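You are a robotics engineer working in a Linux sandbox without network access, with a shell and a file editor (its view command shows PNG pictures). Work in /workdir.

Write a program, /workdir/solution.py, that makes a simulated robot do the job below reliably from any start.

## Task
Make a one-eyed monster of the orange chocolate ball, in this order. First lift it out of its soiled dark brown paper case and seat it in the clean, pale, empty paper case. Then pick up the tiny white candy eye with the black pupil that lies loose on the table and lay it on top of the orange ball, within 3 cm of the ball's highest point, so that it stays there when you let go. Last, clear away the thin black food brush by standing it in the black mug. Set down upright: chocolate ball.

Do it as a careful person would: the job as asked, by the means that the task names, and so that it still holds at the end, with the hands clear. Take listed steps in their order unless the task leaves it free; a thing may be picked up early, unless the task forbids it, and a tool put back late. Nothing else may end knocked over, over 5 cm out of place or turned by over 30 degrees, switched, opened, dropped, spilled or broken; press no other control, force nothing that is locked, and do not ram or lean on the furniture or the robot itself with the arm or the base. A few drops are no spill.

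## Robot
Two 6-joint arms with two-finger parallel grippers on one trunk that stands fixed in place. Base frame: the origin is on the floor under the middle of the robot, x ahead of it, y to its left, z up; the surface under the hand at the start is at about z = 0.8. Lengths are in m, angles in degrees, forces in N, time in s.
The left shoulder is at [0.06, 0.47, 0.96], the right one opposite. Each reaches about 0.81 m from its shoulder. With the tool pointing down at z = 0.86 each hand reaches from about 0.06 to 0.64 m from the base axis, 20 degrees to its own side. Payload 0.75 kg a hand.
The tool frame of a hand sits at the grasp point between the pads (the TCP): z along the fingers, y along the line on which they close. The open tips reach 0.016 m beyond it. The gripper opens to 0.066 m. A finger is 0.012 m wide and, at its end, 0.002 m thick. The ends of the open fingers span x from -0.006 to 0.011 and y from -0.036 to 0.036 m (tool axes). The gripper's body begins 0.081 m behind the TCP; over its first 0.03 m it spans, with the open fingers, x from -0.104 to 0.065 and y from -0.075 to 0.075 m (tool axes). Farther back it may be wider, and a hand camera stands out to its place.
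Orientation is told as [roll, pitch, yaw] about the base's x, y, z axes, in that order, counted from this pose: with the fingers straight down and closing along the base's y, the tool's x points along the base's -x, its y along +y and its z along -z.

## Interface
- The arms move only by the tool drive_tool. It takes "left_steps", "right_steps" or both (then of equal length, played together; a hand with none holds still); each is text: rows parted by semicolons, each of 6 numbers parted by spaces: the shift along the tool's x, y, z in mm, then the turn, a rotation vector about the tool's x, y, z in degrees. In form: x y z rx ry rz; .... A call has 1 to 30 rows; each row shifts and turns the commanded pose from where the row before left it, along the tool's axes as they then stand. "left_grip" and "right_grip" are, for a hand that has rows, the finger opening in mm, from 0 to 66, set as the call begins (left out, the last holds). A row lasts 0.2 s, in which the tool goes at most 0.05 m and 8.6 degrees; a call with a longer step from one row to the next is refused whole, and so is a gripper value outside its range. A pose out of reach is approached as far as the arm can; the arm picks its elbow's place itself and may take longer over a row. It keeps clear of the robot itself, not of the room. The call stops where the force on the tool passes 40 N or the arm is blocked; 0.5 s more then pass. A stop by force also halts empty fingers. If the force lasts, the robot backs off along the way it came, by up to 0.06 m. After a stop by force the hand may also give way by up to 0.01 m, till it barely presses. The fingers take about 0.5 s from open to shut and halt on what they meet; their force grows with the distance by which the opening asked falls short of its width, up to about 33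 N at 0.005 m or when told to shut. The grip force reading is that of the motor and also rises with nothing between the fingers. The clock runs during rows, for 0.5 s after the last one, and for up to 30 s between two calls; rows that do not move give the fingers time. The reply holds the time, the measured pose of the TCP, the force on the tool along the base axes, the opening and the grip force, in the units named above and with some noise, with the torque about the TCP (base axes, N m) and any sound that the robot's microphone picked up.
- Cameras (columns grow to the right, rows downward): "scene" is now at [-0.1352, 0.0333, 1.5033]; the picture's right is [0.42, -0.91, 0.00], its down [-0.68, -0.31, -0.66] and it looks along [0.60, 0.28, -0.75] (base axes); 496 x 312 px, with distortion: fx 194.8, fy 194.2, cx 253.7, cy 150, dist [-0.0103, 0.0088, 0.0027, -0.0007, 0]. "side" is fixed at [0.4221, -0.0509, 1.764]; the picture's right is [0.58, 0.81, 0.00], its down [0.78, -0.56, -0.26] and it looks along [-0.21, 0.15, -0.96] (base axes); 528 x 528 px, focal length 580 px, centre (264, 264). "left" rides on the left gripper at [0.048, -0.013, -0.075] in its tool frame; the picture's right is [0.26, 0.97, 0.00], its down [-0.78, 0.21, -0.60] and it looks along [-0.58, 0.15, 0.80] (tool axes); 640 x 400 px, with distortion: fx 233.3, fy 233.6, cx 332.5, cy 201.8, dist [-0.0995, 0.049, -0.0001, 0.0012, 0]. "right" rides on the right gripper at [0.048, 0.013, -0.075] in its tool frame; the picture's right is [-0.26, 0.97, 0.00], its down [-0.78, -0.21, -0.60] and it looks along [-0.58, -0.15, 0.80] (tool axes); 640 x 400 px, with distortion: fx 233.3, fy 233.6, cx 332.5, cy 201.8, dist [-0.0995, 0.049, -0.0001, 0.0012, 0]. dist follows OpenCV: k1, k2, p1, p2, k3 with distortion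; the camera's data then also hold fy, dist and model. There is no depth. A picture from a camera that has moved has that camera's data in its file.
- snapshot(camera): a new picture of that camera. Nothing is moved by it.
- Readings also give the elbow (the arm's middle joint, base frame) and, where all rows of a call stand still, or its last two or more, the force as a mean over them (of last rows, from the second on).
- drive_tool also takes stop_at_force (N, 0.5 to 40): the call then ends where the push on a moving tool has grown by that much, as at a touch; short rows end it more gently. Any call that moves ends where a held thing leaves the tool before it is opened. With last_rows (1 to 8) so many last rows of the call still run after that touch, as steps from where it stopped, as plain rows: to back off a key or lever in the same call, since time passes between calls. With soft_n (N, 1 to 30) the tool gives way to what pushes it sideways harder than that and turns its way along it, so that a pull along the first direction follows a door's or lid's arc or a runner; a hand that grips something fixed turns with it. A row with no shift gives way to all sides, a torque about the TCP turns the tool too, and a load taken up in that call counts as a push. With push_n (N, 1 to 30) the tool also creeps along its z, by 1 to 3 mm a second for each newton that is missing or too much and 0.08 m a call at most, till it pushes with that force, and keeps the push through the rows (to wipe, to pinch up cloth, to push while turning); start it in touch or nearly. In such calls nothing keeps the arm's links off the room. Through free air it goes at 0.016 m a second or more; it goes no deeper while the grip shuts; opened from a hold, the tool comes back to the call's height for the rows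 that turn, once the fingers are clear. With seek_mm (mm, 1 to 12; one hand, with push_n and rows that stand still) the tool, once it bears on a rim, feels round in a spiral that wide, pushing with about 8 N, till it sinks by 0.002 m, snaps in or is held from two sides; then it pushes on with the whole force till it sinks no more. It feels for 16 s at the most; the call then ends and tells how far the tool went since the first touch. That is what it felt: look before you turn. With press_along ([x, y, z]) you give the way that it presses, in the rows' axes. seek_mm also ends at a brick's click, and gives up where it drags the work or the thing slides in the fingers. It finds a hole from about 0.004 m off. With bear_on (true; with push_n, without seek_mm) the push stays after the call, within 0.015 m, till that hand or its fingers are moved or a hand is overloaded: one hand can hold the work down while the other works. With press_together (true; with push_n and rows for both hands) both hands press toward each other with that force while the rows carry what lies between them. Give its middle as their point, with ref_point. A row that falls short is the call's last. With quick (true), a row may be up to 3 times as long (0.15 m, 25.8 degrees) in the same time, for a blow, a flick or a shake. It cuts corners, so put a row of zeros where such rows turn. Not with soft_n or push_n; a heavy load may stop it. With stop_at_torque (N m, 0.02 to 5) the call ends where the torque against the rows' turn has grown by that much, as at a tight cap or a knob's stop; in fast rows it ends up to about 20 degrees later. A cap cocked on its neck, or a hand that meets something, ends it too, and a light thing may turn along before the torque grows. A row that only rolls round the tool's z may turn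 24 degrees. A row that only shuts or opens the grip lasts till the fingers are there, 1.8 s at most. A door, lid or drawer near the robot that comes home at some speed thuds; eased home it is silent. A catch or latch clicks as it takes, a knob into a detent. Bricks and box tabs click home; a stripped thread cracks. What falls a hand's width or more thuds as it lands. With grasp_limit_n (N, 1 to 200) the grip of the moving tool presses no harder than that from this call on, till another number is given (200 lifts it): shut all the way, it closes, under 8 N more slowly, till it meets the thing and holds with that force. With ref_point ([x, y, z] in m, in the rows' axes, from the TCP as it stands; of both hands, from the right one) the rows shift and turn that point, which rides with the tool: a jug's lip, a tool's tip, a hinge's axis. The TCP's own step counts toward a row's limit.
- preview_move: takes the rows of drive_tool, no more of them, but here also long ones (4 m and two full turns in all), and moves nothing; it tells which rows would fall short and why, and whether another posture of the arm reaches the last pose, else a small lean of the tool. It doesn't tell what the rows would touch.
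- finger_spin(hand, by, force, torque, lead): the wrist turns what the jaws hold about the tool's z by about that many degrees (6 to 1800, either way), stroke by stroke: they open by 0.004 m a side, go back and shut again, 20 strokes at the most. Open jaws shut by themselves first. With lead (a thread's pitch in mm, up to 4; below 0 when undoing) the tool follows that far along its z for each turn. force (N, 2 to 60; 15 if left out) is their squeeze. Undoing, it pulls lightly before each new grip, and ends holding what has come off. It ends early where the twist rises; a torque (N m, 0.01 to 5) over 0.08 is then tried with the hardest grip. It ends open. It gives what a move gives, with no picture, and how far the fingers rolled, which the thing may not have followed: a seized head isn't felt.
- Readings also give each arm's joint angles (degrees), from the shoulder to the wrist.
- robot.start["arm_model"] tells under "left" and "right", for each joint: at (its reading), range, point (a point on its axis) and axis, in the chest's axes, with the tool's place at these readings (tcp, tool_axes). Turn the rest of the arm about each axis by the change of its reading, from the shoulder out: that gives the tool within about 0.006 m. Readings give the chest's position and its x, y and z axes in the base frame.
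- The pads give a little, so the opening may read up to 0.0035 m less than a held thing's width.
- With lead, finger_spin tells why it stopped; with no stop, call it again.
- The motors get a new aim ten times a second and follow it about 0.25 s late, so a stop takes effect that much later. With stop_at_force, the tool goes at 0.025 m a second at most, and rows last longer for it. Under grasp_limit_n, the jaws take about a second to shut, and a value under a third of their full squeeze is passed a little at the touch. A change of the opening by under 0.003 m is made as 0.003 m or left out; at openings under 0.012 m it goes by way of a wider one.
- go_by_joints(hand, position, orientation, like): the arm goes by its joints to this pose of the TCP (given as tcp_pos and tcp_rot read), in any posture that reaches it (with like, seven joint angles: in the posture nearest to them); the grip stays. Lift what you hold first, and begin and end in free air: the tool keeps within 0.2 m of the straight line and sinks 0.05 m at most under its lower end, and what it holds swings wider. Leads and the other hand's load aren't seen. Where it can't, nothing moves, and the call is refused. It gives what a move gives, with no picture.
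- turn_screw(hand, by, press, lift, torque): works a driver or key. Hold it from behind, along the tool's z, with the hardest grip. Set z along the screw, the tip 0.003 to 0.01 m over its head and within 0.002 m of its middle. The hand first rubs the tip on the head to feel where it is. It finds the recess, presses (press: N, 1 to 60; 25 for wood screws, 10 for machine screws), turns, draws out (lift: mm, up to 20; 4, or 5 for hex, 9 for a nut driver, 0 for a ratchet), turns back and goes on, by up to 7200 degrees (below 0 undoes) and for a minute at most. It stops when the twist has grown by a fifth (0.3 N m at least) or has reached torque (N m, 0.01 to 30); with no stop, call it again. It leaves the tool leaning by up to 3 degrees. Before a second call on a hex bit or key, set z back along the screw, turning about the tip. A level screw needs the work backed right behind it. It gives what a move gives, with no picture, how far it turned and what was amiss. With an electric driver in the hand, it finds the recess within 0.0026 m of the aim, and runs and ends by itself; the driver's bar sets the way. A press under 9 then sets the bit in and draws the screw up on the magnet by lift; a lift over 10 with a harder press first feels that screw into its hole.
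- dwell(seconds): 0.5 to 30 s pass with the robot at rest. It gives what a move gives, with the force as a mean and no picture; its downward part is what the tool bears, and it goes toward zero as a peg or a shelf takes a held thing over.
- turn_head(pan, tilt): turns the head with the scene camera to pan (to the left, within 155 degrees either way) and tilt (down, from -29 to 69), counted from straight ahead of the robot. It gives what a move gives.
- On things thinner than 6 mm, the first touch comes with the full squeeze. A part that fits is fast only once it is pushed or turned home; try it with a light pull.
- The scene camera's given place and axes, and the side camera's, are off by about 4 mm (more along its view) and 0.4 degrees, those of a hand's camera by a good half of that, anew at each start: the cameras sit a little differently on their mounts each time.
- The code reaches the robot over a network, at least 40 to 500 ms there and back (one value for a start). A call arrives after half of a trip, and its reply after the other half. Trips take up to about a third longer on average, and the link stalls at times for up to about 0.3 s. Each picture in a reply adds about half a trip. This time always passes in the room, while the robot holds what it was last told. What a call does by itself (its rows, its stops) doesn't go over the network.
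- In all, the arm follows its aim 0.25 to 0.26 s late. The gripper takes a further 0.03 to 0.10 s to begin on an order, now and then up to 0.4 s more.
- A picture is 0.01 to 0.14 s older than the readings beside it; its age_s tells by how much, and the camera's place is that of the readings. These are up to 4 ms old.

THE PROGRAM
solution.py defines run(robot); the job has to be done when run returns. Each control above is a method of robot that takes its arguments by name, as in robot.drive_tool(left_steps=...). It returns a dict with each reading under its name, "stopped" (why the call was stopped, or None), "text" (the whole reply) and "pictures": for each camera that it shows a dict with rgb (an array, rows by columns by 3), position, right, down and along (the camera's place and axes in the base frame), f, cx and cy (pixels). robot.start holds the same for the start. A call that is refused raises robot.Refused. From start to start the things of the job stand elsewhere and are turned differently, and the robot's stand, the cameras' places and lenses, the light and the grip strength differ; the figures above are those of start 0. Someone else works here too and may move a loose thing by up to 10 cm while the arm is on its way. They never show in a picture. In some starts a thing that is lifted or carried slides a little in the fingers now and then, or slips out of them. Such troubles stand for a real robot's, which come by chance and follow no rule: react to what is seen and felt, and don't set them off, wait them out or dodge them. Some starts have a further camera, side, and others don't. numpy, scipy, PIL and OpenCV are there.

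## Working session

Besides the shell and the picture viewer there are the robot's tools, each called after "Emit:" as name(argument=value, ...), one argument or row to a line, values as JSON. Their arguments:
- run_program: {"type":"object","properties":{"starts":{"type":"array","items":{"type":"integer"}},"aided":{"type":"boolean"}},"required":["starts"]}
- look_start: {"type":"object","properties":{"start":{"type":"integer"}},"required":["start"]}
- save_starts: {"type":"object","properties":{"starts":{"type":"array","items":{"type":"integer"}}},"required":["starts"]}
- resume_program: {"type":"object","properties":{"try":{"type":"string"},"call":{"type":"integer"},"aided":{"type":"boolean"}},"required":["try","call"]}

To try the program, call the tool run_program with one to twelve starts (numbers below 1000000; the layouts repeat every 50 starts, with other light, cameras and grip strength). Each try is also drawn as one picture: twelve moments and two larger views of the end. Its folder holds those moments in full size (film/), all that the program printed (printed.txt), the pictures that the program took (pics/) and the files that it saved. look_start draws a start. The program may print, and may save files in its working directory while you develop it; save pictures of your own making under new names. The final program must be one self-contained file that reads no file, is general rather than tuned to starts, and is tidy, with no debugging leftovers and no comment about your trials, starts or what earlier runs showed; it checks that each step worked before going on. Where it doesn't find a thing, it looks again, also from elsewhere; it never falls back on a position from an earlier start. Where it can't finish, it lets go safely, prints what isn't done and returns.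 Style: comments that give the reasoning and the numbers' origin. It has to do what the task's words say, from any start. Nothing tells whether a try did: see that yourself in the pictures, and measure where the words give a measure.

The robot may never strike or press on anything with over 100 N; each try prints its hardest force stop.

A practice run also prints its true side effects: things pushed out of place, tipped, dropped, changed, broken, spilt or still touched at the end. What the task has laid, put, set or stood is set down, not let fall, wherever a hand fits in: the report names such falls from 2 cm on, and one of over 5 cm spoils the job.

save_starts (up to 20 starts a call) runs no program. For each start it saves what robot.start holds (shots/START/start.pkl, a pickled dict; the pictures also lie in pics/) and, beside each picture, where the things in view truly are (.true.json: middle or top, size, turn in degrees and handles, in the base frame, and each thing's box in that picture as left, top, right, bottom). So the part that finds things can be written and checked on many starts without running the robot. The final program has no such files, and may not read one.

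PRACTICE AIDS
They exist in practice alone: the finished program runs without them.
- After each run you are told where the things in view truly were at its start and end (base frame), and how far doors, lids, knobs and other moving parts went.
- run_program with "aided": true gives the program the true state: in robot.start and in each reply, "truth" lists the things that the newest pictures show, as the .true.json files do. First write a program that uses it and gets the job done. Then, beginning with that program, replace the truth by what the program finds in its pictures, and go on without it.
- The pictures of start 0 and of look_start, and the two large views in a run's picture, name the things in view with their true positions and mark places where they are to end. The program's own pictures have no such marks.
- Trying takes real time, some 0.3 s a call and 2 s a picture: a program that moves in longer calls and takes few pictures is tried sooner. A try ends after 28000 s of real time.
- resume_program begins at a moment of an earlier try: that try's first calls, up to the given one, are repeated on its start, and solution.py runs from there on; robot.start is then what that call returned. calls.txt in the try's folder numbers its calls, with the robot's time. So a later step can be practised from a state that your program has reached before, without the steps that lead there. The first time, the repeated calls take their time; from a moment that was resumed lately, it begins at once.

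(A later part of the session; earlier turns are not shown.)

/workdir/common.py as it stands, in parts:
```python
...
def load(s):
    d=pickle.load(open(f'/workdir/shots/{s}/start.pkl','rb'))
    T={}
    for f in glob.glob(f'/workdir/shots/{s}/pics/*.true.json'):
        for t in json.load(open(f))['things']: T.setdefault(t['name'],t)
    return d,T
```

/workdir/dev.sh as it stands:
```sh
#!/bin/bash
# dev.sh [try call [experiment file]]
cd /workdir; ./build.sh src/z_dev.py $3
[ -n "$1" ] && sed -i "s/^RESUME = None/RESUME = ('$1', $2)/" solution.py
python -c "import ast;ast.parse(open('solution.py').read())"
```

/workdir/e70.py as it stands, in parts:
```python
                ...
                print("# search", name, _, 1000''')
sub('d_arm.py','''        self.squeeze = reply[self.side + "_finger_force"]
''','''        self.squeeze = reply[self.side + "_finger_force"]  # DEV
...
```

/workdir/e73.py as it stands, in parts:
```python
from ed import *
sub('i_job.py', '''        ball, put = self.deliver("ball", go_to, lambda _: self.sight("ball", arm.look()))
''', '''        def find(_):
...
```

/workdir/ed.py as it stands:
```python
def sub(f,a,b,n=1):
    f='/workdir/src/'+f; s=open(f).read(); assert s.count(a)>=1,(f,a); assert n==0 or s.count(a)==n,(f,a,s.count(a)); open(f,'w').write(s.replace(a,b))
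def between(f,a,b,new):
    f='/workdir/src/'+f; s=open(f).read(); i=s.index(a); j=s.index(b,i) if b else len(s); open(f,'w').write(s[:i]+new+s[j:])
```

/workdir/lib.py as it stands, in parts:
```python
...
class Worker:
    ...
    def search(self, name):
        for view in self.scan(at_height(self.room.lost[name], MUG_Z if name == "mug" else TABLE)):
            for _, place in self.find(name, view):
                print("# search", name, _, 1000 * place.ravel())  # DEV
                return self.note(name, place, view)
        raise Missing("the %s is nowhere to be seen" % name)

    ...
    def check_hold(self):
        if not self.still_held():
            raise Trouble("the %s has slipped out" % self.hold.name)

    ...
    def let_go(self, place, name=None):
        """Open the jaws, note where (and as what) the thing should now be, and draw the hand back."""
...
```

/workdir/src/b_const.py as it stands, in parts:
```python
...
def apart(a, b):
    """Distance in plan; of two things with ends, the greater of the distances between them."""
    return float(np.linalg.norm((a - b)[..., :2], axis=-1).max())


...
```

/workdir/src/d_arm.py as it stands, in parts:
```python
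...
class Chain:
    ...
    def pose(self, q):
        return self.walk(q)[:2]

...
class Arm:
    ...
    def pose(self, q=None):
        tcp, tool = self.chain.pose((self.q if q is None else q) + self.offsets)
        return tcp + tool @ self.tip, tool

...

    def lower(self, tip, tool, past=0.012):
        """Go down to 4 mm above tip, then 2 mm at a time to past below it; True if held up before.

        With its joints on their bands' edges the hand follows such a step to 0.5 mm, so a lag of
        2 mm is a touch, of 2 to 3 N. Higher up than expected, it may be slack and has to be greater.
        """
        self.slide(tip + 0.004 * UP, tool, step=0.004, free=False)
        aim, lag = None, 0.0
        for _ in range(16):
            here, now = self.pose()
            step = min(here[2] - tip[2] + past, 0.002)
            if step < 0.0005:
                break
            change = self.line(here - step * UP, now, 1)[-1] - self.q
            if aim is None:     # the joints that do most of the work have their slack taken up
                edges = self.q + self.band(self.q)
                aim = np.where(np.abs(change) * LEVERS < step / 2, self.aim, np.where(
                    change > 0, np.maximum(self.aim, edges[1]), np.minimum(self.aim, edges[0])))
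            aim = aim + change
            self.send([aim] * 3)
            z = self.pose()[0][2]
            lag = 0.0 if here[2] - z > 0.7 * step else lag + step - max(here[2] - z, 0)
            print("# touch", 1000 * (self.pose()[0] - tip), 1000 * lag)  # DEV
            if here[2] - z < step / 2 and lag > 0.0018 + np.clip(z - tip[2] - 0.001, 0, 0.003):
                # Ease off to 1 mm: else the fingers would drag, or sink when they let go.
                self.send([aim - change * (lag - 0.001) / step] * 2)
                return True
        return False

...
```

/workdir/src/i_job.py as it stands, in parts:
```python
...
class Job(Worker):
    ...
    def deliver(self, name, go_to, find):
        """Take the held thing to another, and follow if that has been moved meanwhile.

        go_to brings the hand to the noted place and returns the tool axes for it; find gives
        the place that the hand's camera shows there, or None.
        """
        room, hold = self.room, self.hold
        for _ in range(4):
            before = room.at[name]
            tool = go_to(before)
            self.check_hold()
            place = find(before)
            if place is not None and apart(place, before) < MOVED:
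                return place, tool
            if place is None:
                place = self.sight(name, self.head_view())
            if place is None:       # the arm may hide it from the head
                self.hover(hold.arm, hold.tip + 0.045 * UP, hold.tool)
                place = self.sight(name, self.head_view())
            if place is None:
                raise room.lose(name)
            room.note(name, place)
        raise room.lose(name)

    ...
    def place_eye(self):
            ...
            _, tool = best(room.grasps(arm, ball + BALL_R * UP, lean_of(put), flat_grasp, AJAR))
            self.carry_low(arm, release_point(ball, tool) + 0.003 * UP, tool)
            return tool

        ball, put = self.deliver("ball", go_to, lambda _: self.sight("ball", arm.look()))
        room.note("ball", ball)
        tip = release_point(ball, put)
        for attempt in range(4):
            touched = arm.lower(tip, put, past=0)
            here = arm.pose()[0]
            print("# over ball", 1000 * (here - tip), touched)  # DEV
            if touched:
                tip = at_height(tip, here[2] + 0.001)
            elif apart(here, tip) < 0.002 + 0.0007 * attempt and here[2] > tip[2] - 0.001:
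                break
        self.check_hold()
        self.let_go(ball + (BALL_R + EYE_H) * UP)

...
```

```bash
cd /workdir && cat > e74.py <<'EOF'
from ed import *
sub('d_arm.py', "def lower(self, tip, tool, past=0.012):", "def lower(self, tip, tool, past=0.012, touch=0.0018):")
sub('d_arm.py', "lag > 0.0018 + np.clip(", "lag > touch + np.clip(")
between('i_job.py', "            touched = arm.lower(tip, put, past=0)\n", "        self.check_hold()\n        self.let_go(ball +", '''            # At long reach a joint may stick for 6 mm, so here the picture tells more than a touch.
            arm.lower(tip, put, past=0, touch=0.007)
            here = arm.pose()[0]
            print("# over ball", 1000 * (here - tip), False)  # DEV
            if apart(here, tip) < 0.002 + 0.0007 * attempt and here[2] > tip[2] - 0.001:
                break
''')
EOF
python e74.py; cat > t92.py <<'EOF'
import pickle,glob,numpy as np,re,sys,os
n=0
for d in sorted(glob.glob('runs/0*_start*')):
    if not os.path.exists(d+'/out.txt') or int(d[5:8])<15: continue
    out=open(d+'/out.txt').read(); n+=1
    ev=[]
    lines=out.split('\n'); hold=None
    for l in lines:
        m=re.search(r'# grip (\w+)',l)
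        if m: hold=m[1]; rows=None
        m=re.search(r'low route (\d+)',l)
        if m: rows=m[1]
        if hold=='eye' and ('left the tool' in l or 'slipped out' in l):
            m=re.search(r'row (\d+)',l); ev.append('%s/%s'%(m[1] if m else '-',rows)); hold=None
    if ev or 'nowhere' in out: print(d[5:].replace('start',''),ev,'LOST' if 'eye is nowhere' in out else '',end=' | ')
print(n)
EOF
python t92.py
```

```text
015_3 ['6/None', '3/None'] LOST | 016_13 ['10/None']  | 016_15 ['8/None'] LOST | 016_19 ['12/None'] LOST | 017_15 ['10/None'] LOST | 017_19 ['11/None'] LOST | 018_19 ['16/15'] LOST | 019_11 [] LOST | 019_2 ['10/7']  | 020_11 [] LOST | 020_9 ['4/None', '4/None']  | 021_10 [] LOST | 021_2 ['3/None']  | 022_23 ['15/15'] LOST | 022_29 ['3/10']  | 022_31 ['4/15', '5/16']  | 023_1 []  | 025_13 ['9/14']  | 025_3 ['6/15'] LOST | 026_73 [] LOST | 027_0 []  | 027_51 ['3/8']  | 027_8 ['6/11', '11/7'] LOST | 027_80 ['4/13']  | 030_13 ['15/14']  | 030_19 ['3/14']  | 030_51 ['4/8']  | 032_67 ['5/13']  | 032_77 ['8/13']  | 033_101 []  | 034_101 ['14/8']  | 034_111 ['12/8']  | 035_116 [] LOST | 035_118 ['9/8']  | 040_116 [] LOST | 042_125 ['19/15']  | 042_127 ['16/13']  | 042_128 ['5/11']  | 042_31 ['16/12'] LOST | 184
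```

```bash
cd /workdir && cat > t93.py <<'EOF'
import pickle,glob,numpy as np,re,sys,os
falls=0
for d in sorted(glob.glob('runs/0*_start*')):
    if not os.path.exists(d+'/log.pkl') or not 15<=int(d[5:8])<=31 and int(d[5:8])!=42: continue
    start,log=pickle.load(open(d+'/log.pkl','rb')); T={}; P=[]; high=False
    for name,kw,r in log:
        if not isinstance(r,dict): continue
        T.update({t['name']:t for t in r.get('truth',[]) if t['centre'][0]<0.62})
        for s in ('left','right'):
            if s+'_opening' in r and 0.007<r[s+'_opening']<0.011 and kw.get(s+'_grip')==0: high=True
        if 'candy eye' in T and 'paper case' in T:
            e=np.array(T['candy eye']['centre']); c=np.array(T['paper case']['centre'])
            if np.linalg.norm((e-c)[:2])<0.036 and e[2]<0.835 and not P: P=[round(1000*np.linalg.norm((e-c)[:2])),e[2],T['candy eye']['tilt'],'eye is nowhere' in open(d+'/out.txt').read()]
    if P: print(d[5:],P)
EOF
timeout 570 python t93.py
```

```text
019_start11 [33, np.float64(0.802), 180, True]
019_start9 [30, np.float64(0.802), 0, False]
020_start9 [34, np.float64(0.802), 180, False]
022_start23 [34, np.float64(0.802), 180, True]
026_start73 [31, np.float64(0.823), 112, True]
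042_start31 [19, np.float64(0.803), 178, True]
```

```bash
cd /workdir && sed -i 's|print("# over ball", 1000 \* (here - tip), False)|print("# over ball", 1000 * (here - tip), False)|' src/i_job.py && ./dev.sh && grep -n -A12 "def lower" solution.py | head -16 && grep -n -B3 -A9 "touch=0.007" solution.py
```

```text
490:    def lower(self, tip, tool, past=0.012, touch=0.0018):
491-        """Go down to 4 mm above tip, then 2 mm at a time to past below it; True if held up before.
492-
493-        With its joints on their bands' edges the hand follows such a step to 0.5 mm, so a lag of
494-        2 mm is a touch, of 2 to 3 N. Higher up than expected, it may be slack and has to be greater.
495-        """
496-        self.slide(tip + 0.004 * UP, tool, step=0.004, free=False)
497-        aim, lag = None, 0.0
498-        for _ in range(16):
499-            here, now = self.pose()
500-            step = min(here[2] - tip[2] + past, 0.002)
501-            if step < 0.0005:
502-                break
1949-        tip = release_point(ball, put)
1950-        for attempt in range(4):
1951-            # At long reach a joint may stick for 6 mm, so here the picture tells more than a touch.
1952:            arm.lower(tip, put, past=0, touch=0.007)
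1953-            here = arm.pose()[0]
1954-            print("# over ball", 1000 * (here - tip), False)  # DEV
1955-            if apart(here, tip) < 0.002 + 0.0007 * attempt and here[2] > tip[2] - 0.001:
1956-                break
1957-        self.check_hold()
1958-        self.let_go(ball + (BALL_R + EYE_H) * UP)
1959-
1960-    def carry_low(self, arm, tip, tool):
1961-        """Carry the eye along the table, round what is in the way, and up only next to the ball.
```

Emit:
run_program(
  starts=[131,132,133,134,135,136,137,138,139,150,179,181],
)

```text
start 131: the program ran to its end; ended at 421 s after 193 calls; force stops 0; side effects: none; picture: runs/043_start131/film.png
truly, at the start (base frame, m): chocolate bomb middle [0.43, -0.14, 0.833], turned -90.0 degrees; paper case middle [0.408, 0.101, 0.814], turned 28.0 degrees; candy eye middle [0.461, -0.073, 0.802], turned 107.0 degrees; food brush middle [0.315, 0.003, 0.803], turned 177.0 degrees; mug middle [0.392, 0.231, 0.847], turned -177.0 degrees; soiled paper case middle [0.43, -0.14, 0.814], turned -90.0 degrees
truly, at the end (base frame, m): chocolate bomb middle [0.408, 0.098, 0.833], turned -54.0 degrees; paper case middle [0.408, 0.101, 0.814], turned 28.0 degrees; candy eye middle [0.407, 0.097, 0.867], turned 54.0 degrees; food brush middle [0.399, 0.216, 0.873], turned 54.0 degrees; mug middle [0.392, 0.231, 0.847], turned -177.0 degrees; round piping nozzle middle [0.522, -0.444, 0.814], turned -4.0 degrees; soiled paper case middle [0.43, -0.14, 0.814], turned -90.0 degrees; round-tip piping bag middle [0.519, -0.538, 0.82]; candle remote middle [0.58, 0.52, 0.807], turned -90.0 degrees; grass piping nozzle middle [0.601, -0.444, 0.814], turned -177.0 degrees; sponge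 middle [0.545, 0.67, 0.816]; right table drawer middle [0.471, -0.32, 0.683], slid to 0.0 (shut 0.0, open 0.36); grass-tip piping bag middle [0.602, -0.538, 0.821]; left table drawer middle [0.471, 0.32, 0.683], slid to 0.0 (shut 0.0, open 0.36)
truly, parts that move: right table drawer slides from 0 (shut) to 360 (open) mm: 0 at the start, 0 to 0 on the way, 0 at the end; left table drawer slides from 0 (shut) to 360 (open) mm: 0 at the start, 0 to 0 on the way, 0 at the end; remote off button slides from 0 (shut) to 2 (open) mm: -0 at the start, -0 to -0 on the way, -0 at the end; dial turns from 0 (shut) to 355 (open) degrees: 0 at the start, 0 to 0 on the way, 0 at the end; remote on button slides from 0 (shut) to 2 (open) mm: -0 at the start, -0 to -0 on the way, -0 at the end; string lights switch slides from -12 (shut) to 0 (open) mm: -0 at the start, -0 to -0 on the way, -0 at the end
 86 Trouble: the right arm was stopped: stopped in row 11 (right hand): the held thing left the tool; the commanded pose is now the measured one
107 Trouble: the eye isn't where it was
192 All done.

start 132: the program ran to its end; ended at 248 s after 132 calls; force stops 0; side effects: none; picture: runs/043_start132/film.png
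truly, at the start (base frame, m): chocolate bomb middle [0.43, -0.09, 0.833], turned -90.0 degrees; paper case middle [0.406, 0.058, 0.814], turned 107.0 degrees; candy eye middle [0.282, -0.023, 0.802], turned 103.0 degrees; food brush middle [0.324, 0.165, 0.803], turned 161.0 degrees; mug middle [0.414, 0.301, 0.847], turned -78.0 degrees; soiled paper case middle [0.43, -0.09, 0.814], turned -90.0 degrees
truly, at the end (base frame, m): chocolate bomb middle [0.405, 0.06, 0.833], turned -79.0 degrees; paper case middle [0.406, 0.058, 0.814], turned 107.0 degrees; candy eye middle [0.404, 0.062, 0.867], turned 128.0 degrees; food brush middle [0.43, 0.309, 0.876], turned 146.0 degrees; mug middle [0.414, 0.301, 0.847], turned -78.0 degrees; round piping nozzle middle [0.522, -0.394, 0.814], turned -4.0 degrees; round-tip piping bag middle [0.519, -0.488, 0.82]; soiled paper case middle [0.43, -0.09, 0.814], turned -90.0 degrees; grass piping nozzle middle [0.601, -0.394, 0.814], turned -177.0 degrees; candle remote middle [0.58, 0.57, 0.807], turned -90.0 degrees; grass-tip piping bag middle [0.602, -0.488, 0.821]; right table drawer middle [0.471, -0.27, 0.683], slid to 0.0 (shut 0.0, open 0.36); left table drawer middle [0.471, 0.37, 0.683], slid to 0.0 (shut 0.0, open 0.36); sponge middle [0.545, 0.72, 0.816]
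truly, parts that move: right table drawer slides from 0 (shut) to 360 (open) mm: 0 at the start, 0 to 0 on the way, 0 at the end; left table drawer slides from 0 (shut) to 360 (open) mm: 0 at the start, 0 to 0 on the way, 0 at the end; remote off button slides from 0 (shut) to 2 (open) mm: -0 at the start, -0 to -0 on the way, -0 at the end; remote on button slides from 0 (shut) to 2 (open) mm: -0 at the start, -0 to -0 on the way, -0 at the end; string lights switch slides from -12 (shut) to 0 (open) mm: -0 at the start, -0 to -0 on the way, -0 at the end
 90 Trouble: the left arm was stopped: stopped in row 5 (left hand): the held thing left the tool; the commanded pose is now the measured one
131 All done.

start 133: the program ran to its end; ended at 331 s after 184 calls; force stops 1, the hardest at 40 N; side effects: spare case was pushed out of place; picture: runs/043_start133/film.png
truly, at the start (base frame, m): chocolate bomb middle [0.43, -0.14, 0.833], turned -90.0 degrees; paper case middle [0.407, 0.055, 0.814], turned 8.0 degrees; candy eye middle [0.274, -0.011, 0.802], turned 66.0 degrees; food brush middle [0.266, 0.122, 0.803], turned -54.0 degrees; mug middle [0.411, 0.281, 0.847], turned 104.0 degrees; soiled paper case middle [0.43, -0.14, 0.814], turned -90.0 degrees
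truly, at the end (base frame, m): chocolate bomb middle [0.397, 0.109, 0.833], turned -104.0 degrees; paper case middle [0.398, 0.109, 0.814], turned 9.0 degrees; candy eye middle [0.396, 0.112, 0.867], turned 85.0 degrees; food brush middle [0.418, 0.282, 0.873], turned -105.0 degrees; mug middle [0.411, 0.281, 0.847], turned 104.0 degrees; round piping nozzle middle [0.522, -0.444, 0.814], turned -4.0 degrees; soiled paper case middle [0.437, -0.13, 0.814], turned -92.0 degrees; round-tip piping bag middle [0.519, -0.538, 0.82]; candle remote middle [0.58, 0.52, 0.807], turned -90.0 degrees; grass piping nozzle middle [0.601, -0.444, 0.814], turned -177.0 degrees; sponge middle [0.545, 0.67, 0.816]; right table drawer middle [0.471, -0.32, 0.683], slid to 0.0 (shut 0.0, open 0.36); grass-tip piping bag middle [0.602, -0.538, 0.821]; left table drawer middle [0.471, 0.32, 0.683], slid to 0.0 (shut 0.0, open 0.36)
truly, parts that move: right table drawer slides from 0 (shut) to 360 (open) mm: 0 at the start, 0 to 0 on the way, 0 at the end; left table drawer slides from 0 (shut) to 360 (open) mm: 0 at the start, 0 to 0 on the way, 0 at the end; remote off button slides from 0 (shut) to 2 (open) mm: -0 at the start, -0 to -0 on the way, -0 at the end; remote on button slides from 0 (shut) to 2 (open) mm: -0 at the start, -0 to -0 on the way, -0 at the end; dial turns from 0 (shut) to 355 (open) degrees: 0 at the start, 0 to 0 on the way, 0 at the end; string lights switch slides from -12 (shut) to 0 (open) mm: -0 at the start, -0 to -0 on the way, -0 at the end
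 57 Trouble: the right arm was stopped: stopped in row 4 (right hand): the force on the tool passed its limit at 40 N (the readings are from after the stop); the commanded pose is now the measured one
 82 Trouble: the ball has moved
183 All done.

start 134: the program ran to its end; ended at 479 s after 209 calls; force stops 0; side effects: none; picture: runs/043_start134/film.png
truly, at the start (base frame, m): chocolate bomb middle [0.48, -0.14, 0.833], turned -90.0 degrees; paper case middle [0.452, 0.015, 0.814], turned 24.0 degrees; candy eye middle [0.389, -0.142, 0.802], turned 66.0 degrees; food brush middle [0.306, 0.055, 0.803], turned -89.0 degrees; mug middle [0.412, 0.246, 0.847], turned 127.0 degrees; soiled paper case middle [0.48, -0.14, 0.814], turned -90.0 degrees
truly, at the end (base frame, m): chocolate bomb middle [0.463, 0.036, 0.833], turned -80.0 degrees; paper case middle [0.463, 0.036, 0.814], turned 21.0 degrees; candy eye middle [0.405, -0.403, 0.805], turned 69.0 degrees; food brush middle [0.306, 0.055, 0.803], turned -89.0 degrees; mug middle [0.412, 0.246, 0.847], turned 127.0 degrees; soiled paper case middle [0.488, -0.16, 0.814], turned -87.0 degrees; round piping nozzle middle [0.572, -0.444, 0.814], turned -4.0 degrees; round-tip piping bag middle [0.569, -0.538, 0.82]; candle remote middle [0.63, 0.52, 0.807], turned -90.0 degrees; sponge middle [0.595, 0.67, 0.816]; right table drawer middle [0.521, -0.32, 0.683], slid to 0.0 (shut 0.0, open 0.36)
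truly, parts that move: right table drawer slides from 0 (shut) to 360 (open) mm: 0 at the start, 0 to 0 on the way, 0 at the end; remote off button slides from 0 (shut) to 2 (open) mm: -0 at the start, -0 to -0 on the way, -0 at the end; remote on button slides from 0 (shut) to 2 (open) mm: -0 at the start, -0 to -0 on the way, -0 at the end; left table drawer slides from 0 (shut) to 360 (open) mm: 0 at the start, 0 to 0 on the way, 0 at the end; dial turns from 0 (shut) to 355 (open) degrees: 0 at the start, 0 to 0 on the way, 0 at the end; string lights switch slides from -12 (shut) to 0 (open) mm: -0 at the start, -0 to -0 on the way, -0 at the end
 81 Trouble: the right arm was stopped: stopped in row 14 (right hand): the held thing left the tool; the commanded pose is now the measured one
205 Giving up: the eye is nowhere to be seen
208 Not done: laying the eye on the ball; standing the brush in the mug

start 135: the program ran to its end; ended at 247 s after 132 calls; force stops 0; side effects: none; picture: runs/043_start135/film.png
truly, at the start (base frame, m): chocolate bomb middle [0.43, -0.09, 0.833], turned -90.0 degrees; paper case middle [0.43, 0.05, 0.814], turned -90.0 degrees; candy eye middle [0.287, 0.009, 0.802], turned -157.0 degrees; food brush middle [0.312, 0.116, 0.803], turned 144.0 degrees; mug middle [0.388, 0.287, 0.847], turned 142.0 degrees; soiled paper case middle [0.43, -0.09, 0.814], turned -90.0 degrees; left eye of the bomb middle [0.655, 0.06, 0.866], turned -79.0 degrees
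truly, at the end (base frame, m): chocolate bomb middle [0.43, 0.05, 0.833], turned -81.0 degrees; paper case middle [0.43, 0.05, 0.814], turned -90.0 degrees; candy eye middle [0.427, 0.053, 0.867], turned -144.0 degrees; food brush middle [0.411, 0.295, 0.875], turned -116.0 degrees; mug middle [0.388, 0.287, 0.847], turned 143.0 degrees; round piping nozzle middle [0.522, -0.394, 0.814], turned -4.0 degrees; round-tip piping bag middle [0.519, -0.488, 0.82]; soiled paper case middle [0.43, -0.09, 0.814], turned -90.0 degrees; grass piping nozzle middle [0.601, -0.394, 0.814], turned -177.0 degrees; candle remote middle [0.58, 0.57, 0.807], turned -90.0 degrees; grass-tip piping bag middle [0.602, -0.488, 0.821]; right table drawer middle [0.471, -0.27, 0.683], slid to 0.0 (shut 0.0, open 0.36); left table drawer middle [0.471, 0.37, 0.683], slid to 0.0 (shut 0.0, open 0.36); sponge middle [0.545, 0.72, 0.816]
truly, parts that move: right table drawer slides from 0 (shut) to 360 (open) mm: 0 at the start, 0 to 0 on the way, 0 at the end; left table drawer slides from 0 (shut) to 360 (open) mm: 0 at the start, 0 to 0 on the way, 0 at the end; remote on button slides from 0 (shut) to 2 (open) mm: -0 at the start, -0 to -0 on the way, -0 at the end; remote off button slides from 0 (shut) to 2 (open) mm: -0 at the start, -0 to -0 on the way, -0 at the end; string lights switch slides from -12 (shut) to 0 (open) mm: -0 at the start, -0 to -0 on the way, -0 at the end
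131 All done.

start 136: the program ran to its end; ended at 241 s after 126 calls; force stops 0; side effects: none; picture: runs/043_start136/film.png
truly, at the start (base frame, m): chocolate bomb middle [0.48, -0.09, 0.833], turned -90.0 degrees; paper case middle [0.485, 0.096, 0.814], turned -16.0 degrees; candy eye middle [0.325, -0.042, 0.802], turned 45.0 degrees; food brush middle [0.376, 0.197, 0.803], turned -125.0 degrees; mug middle [0.48, 0.218, 0.847], turned 90.0 degrees; soiled paper case middle [0.48, -0.09, 0.814], turned -90.0 degrees
truly, at the end (base frame, m): chocolate bomb middle [0.488, 0.095, 0.833], turned -48.0 degrees; paper case middle [0.486, 0.095, 0.814], turned -14.0 degrees; candy eye middle [0.49, 0.09, 0.867], turned 67.0 degrees; food brush middle [0.487, 0.19, 0.869], turned -62.0 degrees; mug middle [0.48, 0.218, 0.847], turned 90.0 degrees; round piping nozzle middle [0.572, -0.394, 0.814], turned -4.0 degrees; round-tip piping bag middle [0.569, -0.488, 0.82]; soiled paper case middle [0.48, -0.09, 0.814], turned -90.0 degrees; candle remote middle [0.63, 0.57, 0.807], turned -90.0 degrees; grass piping nozzle middle [0.651, -0.394, 0.814], turned -177.0 degrees; left table drawer middle [0.521, 0.37, 0.683], slid to 0.0 (shut 0.0, open 0.36); right table drawer middle [0.521, -0.27, 0.683], slid to 0.0 (shut 0.0, open 0.36); grass-tip piping bag middle [0.652, -0.488, 0.821]
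truly, parts that move: right table drawer slides from 0 (shut) to 360 (open) mm: 0 at the start, 0 to 0 on the way, 0 at the end; left table drawer slides from 0 (shut) to 360 (open) mm: 0 at the start, 0 to 0 on the way, 0 at the end; remote off button slides from 0 (shut) to 2 (open) mm: -0 at the start, -0 to -0 on the way, -0 at the end; remote on button slides from 0 (shut) to 2 (open) mm: -0 at the start, -0 to -0 on the way, -0 at the end; string lights switch slides from -12 (shut) to 0 (open) mm: -0 at the start, -0 to -0 on the way, -0 at the end
125 All done.

start 137: the program ran to its end; ended at 238 s after 132 calls; force stops 0; side effects: none; picture: runs/043_start137/film.png
truly, at the start (base frame, m): chocolate bomb middle [0.43, -0.04, 0.833], turned -90.0 degrees; paper case middle [0.417, 0.065, 0.814], turned 156.0 degrees; candy eye middle [0.262, 0.007, 0.802], turned -105.0 degrees; food brush middle [0.267, 0.141, 0.803], turned -66.0 degrees; mug middle [0.414, 0.206, 0.847], turned 166.0 degrees; soiled paper case middle [0.43, -0.04, 0.814], turned -90.0 degrees; left eye of the bomb middle [0.655, 0.11, 0.866], turned -79.0 degrees; right eye of the bomb middle [0.663, 0.094, 0.866], turned -116.0 degrees; chocolate bomb with eyes middle [0.661, 0.103, 0.833], turned -90.0 degrees; paper case of the bomb with eyes middle [0.662, 0.1, 0.815], turned -70.0 degrees; skeleton hand ornament middle [0.648, 0.268, 0.821], turned -90.0 degrees
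truly, at the end (base frame, m): chocolate bomb middle [0.417, 0.065, 0.833], turned -64.0 degrees; paper case middle [0.417, 0.065, 0.814], turned 156.0 degrees; candy eye middle [0.419, 0.065, 0.867], turned -87.0 degrees; food brush middle [0.421, 0.183, 0.875], turned 63.0 degrees; mug middle [0.414, 0.206, 0.847], turned 166.0 degrees; round piping nozzle middle [0.522, -0.344, 0.814], turned -4.0 degrees; round-tip piping bag middle [0.519, -0.438, 0.82]; grass piping nozzle middle [0.601, -0.344, 0.814], turned -177.0 degrees; grass-tip piping bag middle [0.602, -0.438, 0.821]; remote off button middle [0.566, 0.62, 0.815], slid to -0.0 (shut 0.0, open 0.002); candle remote middle [0.58, 0.62, 0.807], turned -90.0 degrees; left table drawer middle [0.471, 0.42, 0.683], slid to 0.0 (shut 0.0, open 0.36); soiled paper case middle [0.43, -0.04, 0.814], turned -90.0 degrees; right table drawer middle [0.471, -0.22, 0.683], slid to 0.0 (shut 0.0, open 0.36)
truly, parts that move: right table drawer slides from 0 (shut) to 360 (open) mm: 0 at the start, 0 to 0 on the way, 0 at the end; remote off button slides from 0 (shut) to 2 (open) mm: -0 at the start, -0 to -0 on the way, -0 at the end; left table drawer slides from 0 (shut) to 360 (open) mm: 0 at the start, 0 to 0 on the way, 0 at the end; remote on button slides from 0 (shut) to 2 (open) mm: -0 at the start, -0 to -0 on the way, -0 at the end
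131 All done.

start 138: the program ran to its end; ended at 245 s after 140 calls; force stops 0; side effects: none; picture: runs/043_start138/film.png
truly, at the start (base frame, m): chocolate bomb middle [0.43, -0.09, 0.833], turned -90.0 degrees; paper case middle [0.41, 0.101, 0.814], turned 177.0 degrees; candy eye middle [0.284, -0.026, 0.802], turned -134.0 degrees; food brush middle [0.295, 0.188, 0.803], turned 21.0 degrees; mug middle [0.43, 0.218, 0.847], turned 90.0 degrees; soiled paper case middle [0.43, -0.09, 0.814], turned -90.0 degrees
truly, at the end (base frame, m): chocolate bomb middle [0.41, 0.102, 0.833], turned -57.0 degrees; paper case middle [0.41, 0.101, 0.814], turned 177.0 degrees; candy eye middle [0.412, 0.106, 0.867], turned -115.0 degrees; food brush middle [0.439, 0.182, 0.874], turned 116.0 degrees; mug middle [0.43, 0.218, 0.847], turned 90.0 degrees; round piping nozzle middle [0.522, -0.394, 0.814], turned -4.0 degrees; round-tip piping bag middle [0.519, -0.488, 0.82]; soiled paper case middle [0.43, -0.09, 0.814], turned -90.0 degrees; grass piping nozzle middle [0.601, -0.394, 0.814], turned -177.0 degrees; candle remote middle [0.58, 0.57, 0.807], turned -90.0 degrees; grass-tip piping bag middle [0.602, -0.488, 0.821]; right table drawer middle [0.471, -0.27, 0.683], slid to 0.0 (shut 0.0, open 0.36); left table drawer middle [0.471, 0.37, 0.683], slid to 0.0 (shut 0.0, open 0.36); sponge middle [0.545, 0.72, 0.816]
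truly, parts that move: right table drawer slides from 0 (shut) to 360 (open) mm: 0 at the start, 0 to 0 on the way, 0 at the end; left table drawer slides from 0 (shut) to 360 (open) mm: 0 at the start, 0 to 0 on the way, 0 at the end; remote off button slides from 0 (shut) to 2 (open) mm: -0 at the start, -0 to -0 on the way, -0 at the end; remote on button slides from 0 (shut) to 2 (open) mm: -0 at the start, -0 to -0 on the way, -0 at the end; string lights switch slides from -12 (shut) to 0 (open) mm: -0 at the start, -0 to -0 on the way, -0 at the end
139 All done.

start 139: the program ran to its end; ended at 256 s after 131 calls; force stops 0; side effects: none; picture: runs/043_start139/film.png
truly, at the start (base frame, m): chocolate bomb middle [0.43, -0.09, 0.833], turned -90.0 degrees; paper case middle [0.416, 0.072, 0.814], turned -168.0 degrees; candy eye middle [0.324, 0.035, 0.802], turned -14.0 degrees; food brush middle [0.284, 0.093, 0.803], turned 98.0 degrees; mug middle [0.381, 0.316, 0.847], turned 166.0 degrees; soiled paper case middle [0.43, -0.09, 0.814], turned -90.0 degrees; left eye of the bomb middle [0.655, 0.06, 0.866], turned -79.0 degrees; right eye of the bomb middle [0.663, 0.044, 0.866], turned -116.0 degrees
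truly, at the end (base frame, m): chocolate bomb middle [0.415, 0.07, 0.833], turned -79.0 degrees; paper case middle [0.416, 0.072, 0.814], turned -168.0 degrees; candy eye middle [0.414, 0.072, 0.867], turned -4.0 degrees; food brush middle [0.415, 0.298, 0.875], turned 139.0 degrees; mug middle [0.381, 0.316, 0.847], turned 166.0 degrees; round piping nozzle middle [0.522, -0.394, 0.814], turned -4.0 degrees; round-tip piping bag middle [0.519, -0.488, 0.82]; soiled paper case middle [0.43, -0.09, 0.814], turned -90.0 degrees; grass piping nozzle middle [0.601, -0.394, 0.814], turned -177.0 degrees; candle remote middle [0.58, 0.57, 0.807], turned -90.0 degrees; grass-tip piping bag middle [0.602, -0.488, 0.821]; left table drawer middle [0.471, 0.37, 0.683], slid to 0.0 (shut 0.0, open 0.36); right table drawer middle [0.471, -0.27, 0.683], slid to 0.0 (shut 0.0, open 0.36); sponge middle [0.545, 0.72, 0.816]
truly, parts that move: right table drawer slides from 0 (shut) to 360 (open) mm: 0 at the start, 0 to 0 on the way, 0 at the end; left table drawer slides from 0 (shut) to 360 (open) mm: 0 at the start, 0 to 0 on the way, 0 at the end; remote off button slides from 0 (shut) to 2 (open) mm: -0 at the start, -0 to -0 on the way, -0 at the end; remote on button slides from 0 (shut) to 2 (open) mm: -0 at the start, -0 to -0 on the way, -0 at the end; string lights switch slides from -12 (shut) to 0 (open) mm: -0 at the start, -0 to -0 on the way, -0 at the end
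130 All done.

start 150: the program ran to its end; ended at 264 s after 128 calls; force stops 0; side effects: none; picture: runs/043_start150/film.png
truly, at the start (base frame, m): chocolate bomb middle [0.43, -0.09, 0.833], turned -90.0 degrees; paper case middle [0.421, 0.115, 0.814], turned 43.0 degrees; candy eye middle [0.28, 0.016, 0.802], turned 102.0 degrees; food brush middle [0.287, 0.038, 0.803], turned -180.0 degrees; mug middle [0.373, 0.266, 0.847], turned 5.0 degrees; soiled paper case middle [0.43, -0.09, 0.814], turned -90.0 degrees; left eye of the bomb middle [0.655, 0.06, 0.866], turned -79.0 degrees; skeleton hand ornament middle [0.648, 0.218, 0.821], turned -90.0 degrees
truly, at the end (base frame, m): chocolate bomb middle [0.419, 0.116, 0.833], turned -38.0 degrees; paper case middle [0.421, 0.115, 0.814], turned 43.0 degrees; candy eye middle [0.417, 0.117, 0.867], turned 139.0 degrees; food brush middle [0.361, 0.283, 0.874], turned -110.0 degrees; mug middle [0.373, 0.266, 0.847], turned 5.0 degrees; round piping nozzle middle [0.522, -0.394, 0.814], turned -4.0 degrees; round-tip piping bag middle [0.519, -0.488, 0.82]; soiled paper case middle [0.43, -0.09, 0.814], turned -89.0 degrees; grass piping nozzle middle [0.601, -0.394, 0.814], turned -177.0 degrees; candle remote middle [0.58, 0.57, 0.807], turned -90.0 degrees; grass-tip piping bag middle [0.602, -0.488, 0.821]; right table drawer middle [0.471, -0.27, 0.683], slid to 0.0 (shut 0.0, open 0.36); left table drawer middle [0.471, 0.37, 0.683], slid to 0.0 (shut 0.0, open 0.36); sponge middle [0.545, 0.72, 0.816]
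truly, parts that move: right table drawer slides from 0 (shut) to 360 (open) mm: 0 at the start, 0 to 0 on the way, 0 at the end; left table drawer slides from 0 (shut) to 360 (open) mm: 0 at the start, 0 to 0 on the way, 0 at the end; remote off button slides from 0 (shut) to 2 (open) mm: -0 at the start, -0 to -0 on the way, -0 at the end; remote on button slides from 0 (shut) to 2 (open) mm: -0 at the start, -0 to -0 on the way, -0 at the end; string lights switch slides from -12 (shut) to 0 (open) mm: -0 at the start, -0 to -0 on the way, -0 at the end
127 All done.

start 179: the program ran to its end; ended at 244 s after 126 calls; force stops 0; side effects: none; picture: runs/043_start179/film.png
truly, at the start (base frame, m): chocolate bomb middle [0.48, -0.09, 0.833], turned -90.0 degrees; paper case middle [0.453, 0.008, 0.814], turned 88.0 degrees; candy eye middle [0.475, 0.103, 0.802], turned 55.0 degrees; food brush middle [0.328, 0.147, 0.803], turned 99.0 degrees; mug middle [0.435, 0.228, 0.847], turned 8.0 degrees; soiled paper case middle [0.48, -0.09, 0.814], turned -90.0 degrees
truly, at the end (base frame, m): chocolate bomb middle [0.45, 0.006, 0.833], turned -82.0 degrees; paper case middle [0.452, 0.008, 0.814], turned 87.0 degrees; candy eye middle [0.451, 0.002, 0.867], turned 47.0 degrees; food brush middle [0.424, 0.246, 0.875], turned -112.0 degrees; mug middle [0.435, 0.228, 0.847], turned 8.0 degrees; round piping nozzle middle [0.572, -0.394, 0.814], turned -4.0 degrees; round-tip piping bag middle [0.569, -0.488, 0.82]; soiled paper case middle [0.48, -0.09, 0.814], turned -90.0 degrees; candle remote middle [0.63, 0.57, 0.807], turned -90.0 degrees; grass piping nozzle middle [0.651, -0.394, 0.814], turned -177.0 degrees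; left table drawer middle [0.521, 0.37, 0.683], slid to 0.0 (shut 0.0, open 0.36); right table drawer middle [0.521, -0.27, 0.683], slid to 0.0 (shut 0.0, open 0.36); grass-tip piping bag middle [0.652, -0.488, 0.821]
truly, parts that move: right table drawer slides from 0 (shut) to 360 (open) mm: 0 at the start, 0 to 0 on the way, 0 at the end; left table drawer slides from 0 (shut) to 360 (open) mm: 0 at the start, 0 to 0 on the way, 0 at the end; remote off button slides from 0 (shut) to 2 (open) mm: -0 at the start, -0 to -0 on the way, -0 at the end; remote on button slides from 0 (shut) to 2 (open) mm: -0 at the start, -0 to -0 on the way, -0 at the end; string lights switch slides from -12 (shut) to 0 (open) mm: -0 at the start, -0 to -0 on the way, -0 at the end
125 All done.

start 181: the program ran to its end; ended at 420 s after 226 calls; force stops 0; side effects: none; picture: runs/043_start181/film.png
truly, at the start (base frame, m): chocolate bomb middle [0.43, -0.14, 0.833], turned -90.0 degrees; paper case middle [0.408, 0.101, 0.814], turned 28.0 degrees; candy eye middle [0.461, -0.073, 0.802], turned 107.0 degrees; food brush middle [0.315, 0.003, 0.803], turned 177.0 degrees; mug middle [0.392, 0.231, 0.847], turned -177.0 degrees; soiled paper case middle [0.43, -0.14, 0.814], turned -90.0 degrees
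truly, at the end (base frame, m): chocolate bomb middle [0.408, 0.097, 0.833], turned -53.0 degrees; paper case middle [0.408, 0.1, 0.814], turned 28.0 degrees; candy eye middle [0.415, 0.093, 0.866], turned -4.0 degrees; food brush middle [0.397, 0.215, 0.875], turned 54.0 degrees; mug middle [0.392, 0.231, 0.847], turned -177.0 degrees; round piping nozzle middle [0.522, -0.444, 0.814], turned -4.0 degrees; soiled paper case middle [0.43, -0.14, 0.814], turned -90.0 degrees; remote off button middle [0.566, 0.52, 0.815], slid to -0.0 (shut 0.0, open 0.002); round-tip piping bag middle [0.519, -0.538, 0.82]; candle remote middle [0.58, 0.52, 0.807], turned -90.0 degrees; remote on button middle [0.601, 0.52, 0.815], slid to -0.0 (shut 0.0, open 0.002); grass piping nozzle middle [0.601, -0.444, 0.814], turned -177.0 degrees; sponge middle [0.545, 0.67, 0.816]; right table drawer middle [0.471, -0.32, 0.683], slid to 0.0 (shut 0.0, open 0.36); grass-tip piping bag middle [0.602, -0.538, 0.821]; left table drawer middle [0.471, 0.32, 0.683], slid to 0.0 (shut 0.0, open 0.36)
truly, parts that move: right table drawer slides from 0 (shut) to 360 (open) mm: 0 at the start, 0 to 0 on the way, 0 at the end; remote off button slides from 0 (shut) to 2 (open) mm: -0 at the start, -0 to -0 on the way, -0 at the end; remote on button slides from 0 (shut) to 2 (open) mm: -0 at the start, -0 to -0 on the way, -0 at the end; left table drawer slides from 0 (shut) to 360 (open) mm: 0 at the start, 0 to 0 on the way, 0 at the end; string lights switch slides from -12 (shut) to 0 (open) mm: -0 at the start, -0 to -0 on the way, -0 at the end
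106 Trouble: the right arm was stopped: stopped in row 5 (right hand): the held thing left the tool; the commanded pose is now the measured one
225 All done.
```

```bash
cd /workdir && awk '$1>=38 && $1<=100' runs/043_start133/out.txt | grep -v "sight\|mug contrast" | cut -c1-130; python - <<'EOF'
import pickle,numpy as np
start,log=pickle.load(open('runs/043_start133/log.pkl','rb'))
for n in range(46,72):
    name,kw,r=log[n-1]
    if 'right_tcp_pos' in r: print(n,kw.get('right_steps','').count(';')+1,kw.get('right_grip',''),np.round(1000*np.array(r['right_tcp_pos'])),r['right_tcp_rot'],r['right_opening'],r['right_contact_force'],r['right_joint angles'][3])
EOF
```

```text
 46 # miss [0.27 0.17 0.18]
 48 # grip ball 0.0622 14.8
 50 # in hand [ 5.1  -0.13  8.51] 0.0605 0.675
 50 # pleats 0.10521998667651604 [-5.1  2.6  0. ]
 53 # in hand [5.44 0.07 7.97] 0.0605 0.5916666666666667
 53 # pleats 0.42569398118006196 [ 0.5 -0.2  0. ]
 56 # in hand [ 5.58 -0.09  8.02] 0.0605 0.6833333333333333
 57 Trouble: the right arm was stopped: stopped in row 4 (right hand): the force on the tool passed its limit at 40 N (the reading
 63 # touch [ 1.78  3.58 15.1 ] 0.0
 64 # touch [ 2.16  3.93 13.7 ] 0.6083490961017439
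 65 # touch [ 2.53  4.58 12.03] 0.0
 66 # touch [ 2.82  5.23 11.43] 1.4044532341461728
 67 # touch [ 3.34  5.8  11.24] 3.2116422692634004
 68 # touch [ 3.82  6.28 10.84] 4.818106955050911
 71 # touch [ 3.12  3.27 13.97] 2.0
 72 # touch [ 3.14  4.24 14.58] 4.0
 73 # touch [ 3.87  5.33 15.49] 6.0
 77 # in hand [-8.17  0.68 -7.4 ] 0.0659 0.075
 82 Trouble: the ball has moved
 87 # seated 0.5216307371299247 [-1.6  -1.6  -5.12] 0.8341155776145215
 87 # plan ball right 35.0 0.6764831809263732 35 0
 97 # miss [ 1.85 -0.99  0.24]
 99 # grip ball 0.0622 13.3
46 8  [ 432. -142.  845.] [2.2, -25.7, 38.1] 0.0655 [1.0, 0.7, 8.1] 105.0
47 4 0 [ 432. -142.  845.] [2.2, -25.7, 38.1] 0.0622 [-2.2, -0.2, 8.5] 105.0
48 2  [ 432. -142.  845.] [2.2, -25.7, 38.1] 0.0622 [-1.8, 0.0, 9.1] 105.0
49 29  [409.  54. 883.] [2.5, -25.2, 53.7] 0.0605 [-14.3, -21.7, -0.9] 58.8
52 16  [398. 106. 898.] [2.6, -25.3, 57.3] 0.0605 [-17.6, -29.9, -3.4] 33.5
54 6  [397. 106. 869.] [2.6, -25.5, 57.1] 0.0605 [4.7, 6.3, 5.2] 38.5
55 4  [400. 106. 871.] [2.7, -25.3, 57.2] 0.0605 [-18.0, -29.7, -1.7] 37.0
57 4  [398. 106. 866.] [2.7, -25.3, 57.2] 0.0605 [-12.3, -20.3, -3.7] 38.6
58 3  [398. 106. 868.] [2.7, -25.3, 57.2] 0.0605 [-13.1, -20.8, -2.5] 38.3
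59 8  [400. 108. 908.] [2.6, -26.9, 57.4] 0.0605 [1.0, 1.3, -9.9] 34.7
60 30  [427. -79. 908.] [2.9, -27.8, 42.4] 0.0605 [12.2, 12.9, -5.1] 92.5
61 7  [ 434. -139.  902.] [3.2, -27.3, 37.9] 0.0605 [11.3, 11.4, -4.3] 102.4
62 16  [ 434. -139.  866.] [3.1, -27.6, 37.8] 0.0605 [-2.4, -2.4, 3.2] 104.8
63 3  [ 434. -139.  864.] [3.0, -27.4, 37.8] 0.0605 [-2.6, -3.8, 4.8] 104.8
64 3  [ 434. -139.  862.] [3.0, -27.5, 37.8] 0.0605 [-2.8, -2.4, 4.3] 104.8
65 3  [ 434. -138.  861.] [3.1, -27.6, 37.8] 0.0605 [-1.7, -2.5, 5.9] 104.8
66 3  [ 435. -137.  860.] [3.1, -27.7, 37.7] 0.0605 [-2.6, -1.9, 6.1] 104.8
67 3  [ 435. -137.  860.] [3.1, -27.9, 37.7] 0.0605 [-0.5, -0.7, 8.9] 104.8
68 3  [ 436. -136.  859.] [3.2, -28.1, 37.8] 0.0605 [-1.9, -1.7, 10.7] 104.8
69 2  [ 436. -136.  859.] [3.2, -28.1, 37.7] 0.0605 [-4.0, -2.7, 3.5] 104.8
70 6  [ 437. -134.  876.] [3.3, -27.0, 37.7] 0.0607 [0.7, -1.2, -10.8] 102.4
71 3  [ 438. -133.  877.] [3.0, -27.7, 37.7] 0.0607 [-4.1, -5.0, -3.3] 102.3
```

View /workdir/runs/043_start133/film.png

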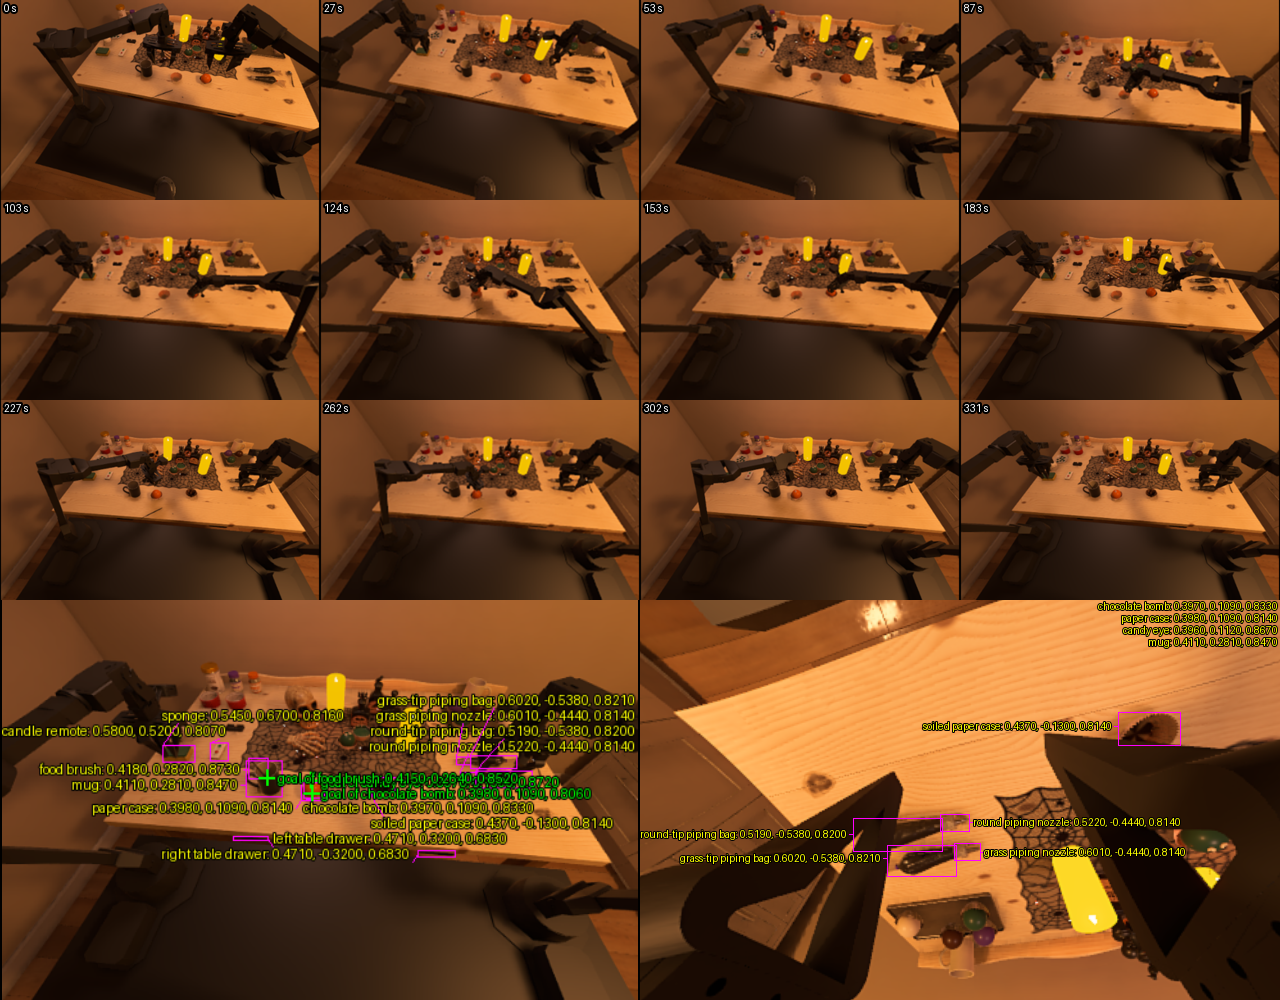

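```bash
cd /workdir && awk '$1>=100 && $1<=135' runs/043_start133/out.txt | grep -v "sight\|mug contrast\|touch" | cut -c1-130; grep -l "pleats 0.[01]" runs/0[23]*/out.txt | tr '\n' ' '; python - <<'EOF'
import json,glob
print(sorted({t['name'] for f in glob.glob('/workdir/shots/*/pics/*.true.json')+glob.glob('/workdir/shots/*/*.true.json') for t in (lambda j: j if isinstance(j,list) else j.get('things',[]))(json.load(open(f)))}))
EOF
```

```text
102 # in hand [ 5.04  0.1  -1.81] 0.0622 0.5416666666666666
102 # pleats 0.34512806908542704 [1.9 0.5 0. ]
104 # in hand [ 5.19  0.09 -2.18] 0.0622 0.575
110 # in hand [ 0. -0. -5.] 0.0659 0.0
113 # seated 0.5172441736725985 [ 1.2  -0.2  -5.14] 0.8341364071010537
113 # plan eye left 10.0 0.8952802448803387 10 0
132 # eye miss [ 3.45  0.63 -0.61] 800.3875556040128 [np.float64(0.2473413050174713), np.float64(0.4511318802833557)]
['candy eye', 'chocolate bomb', 'chocolate bomb with eyes', 'food brush', 'grass piping nozzle', 'grass-tip piping bag', 'left eye of the bomb', 'left table drawer', 'mug', 'paper case', 'paper case of the bomb with eyes', 'right eye of the bomb', 'right table drawer', 'round piping nozzle', 'round-tip piping bag', 'short flameless candle', 'skeleton hand ornament', 'soiled paper case', 'teaspoon']
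```

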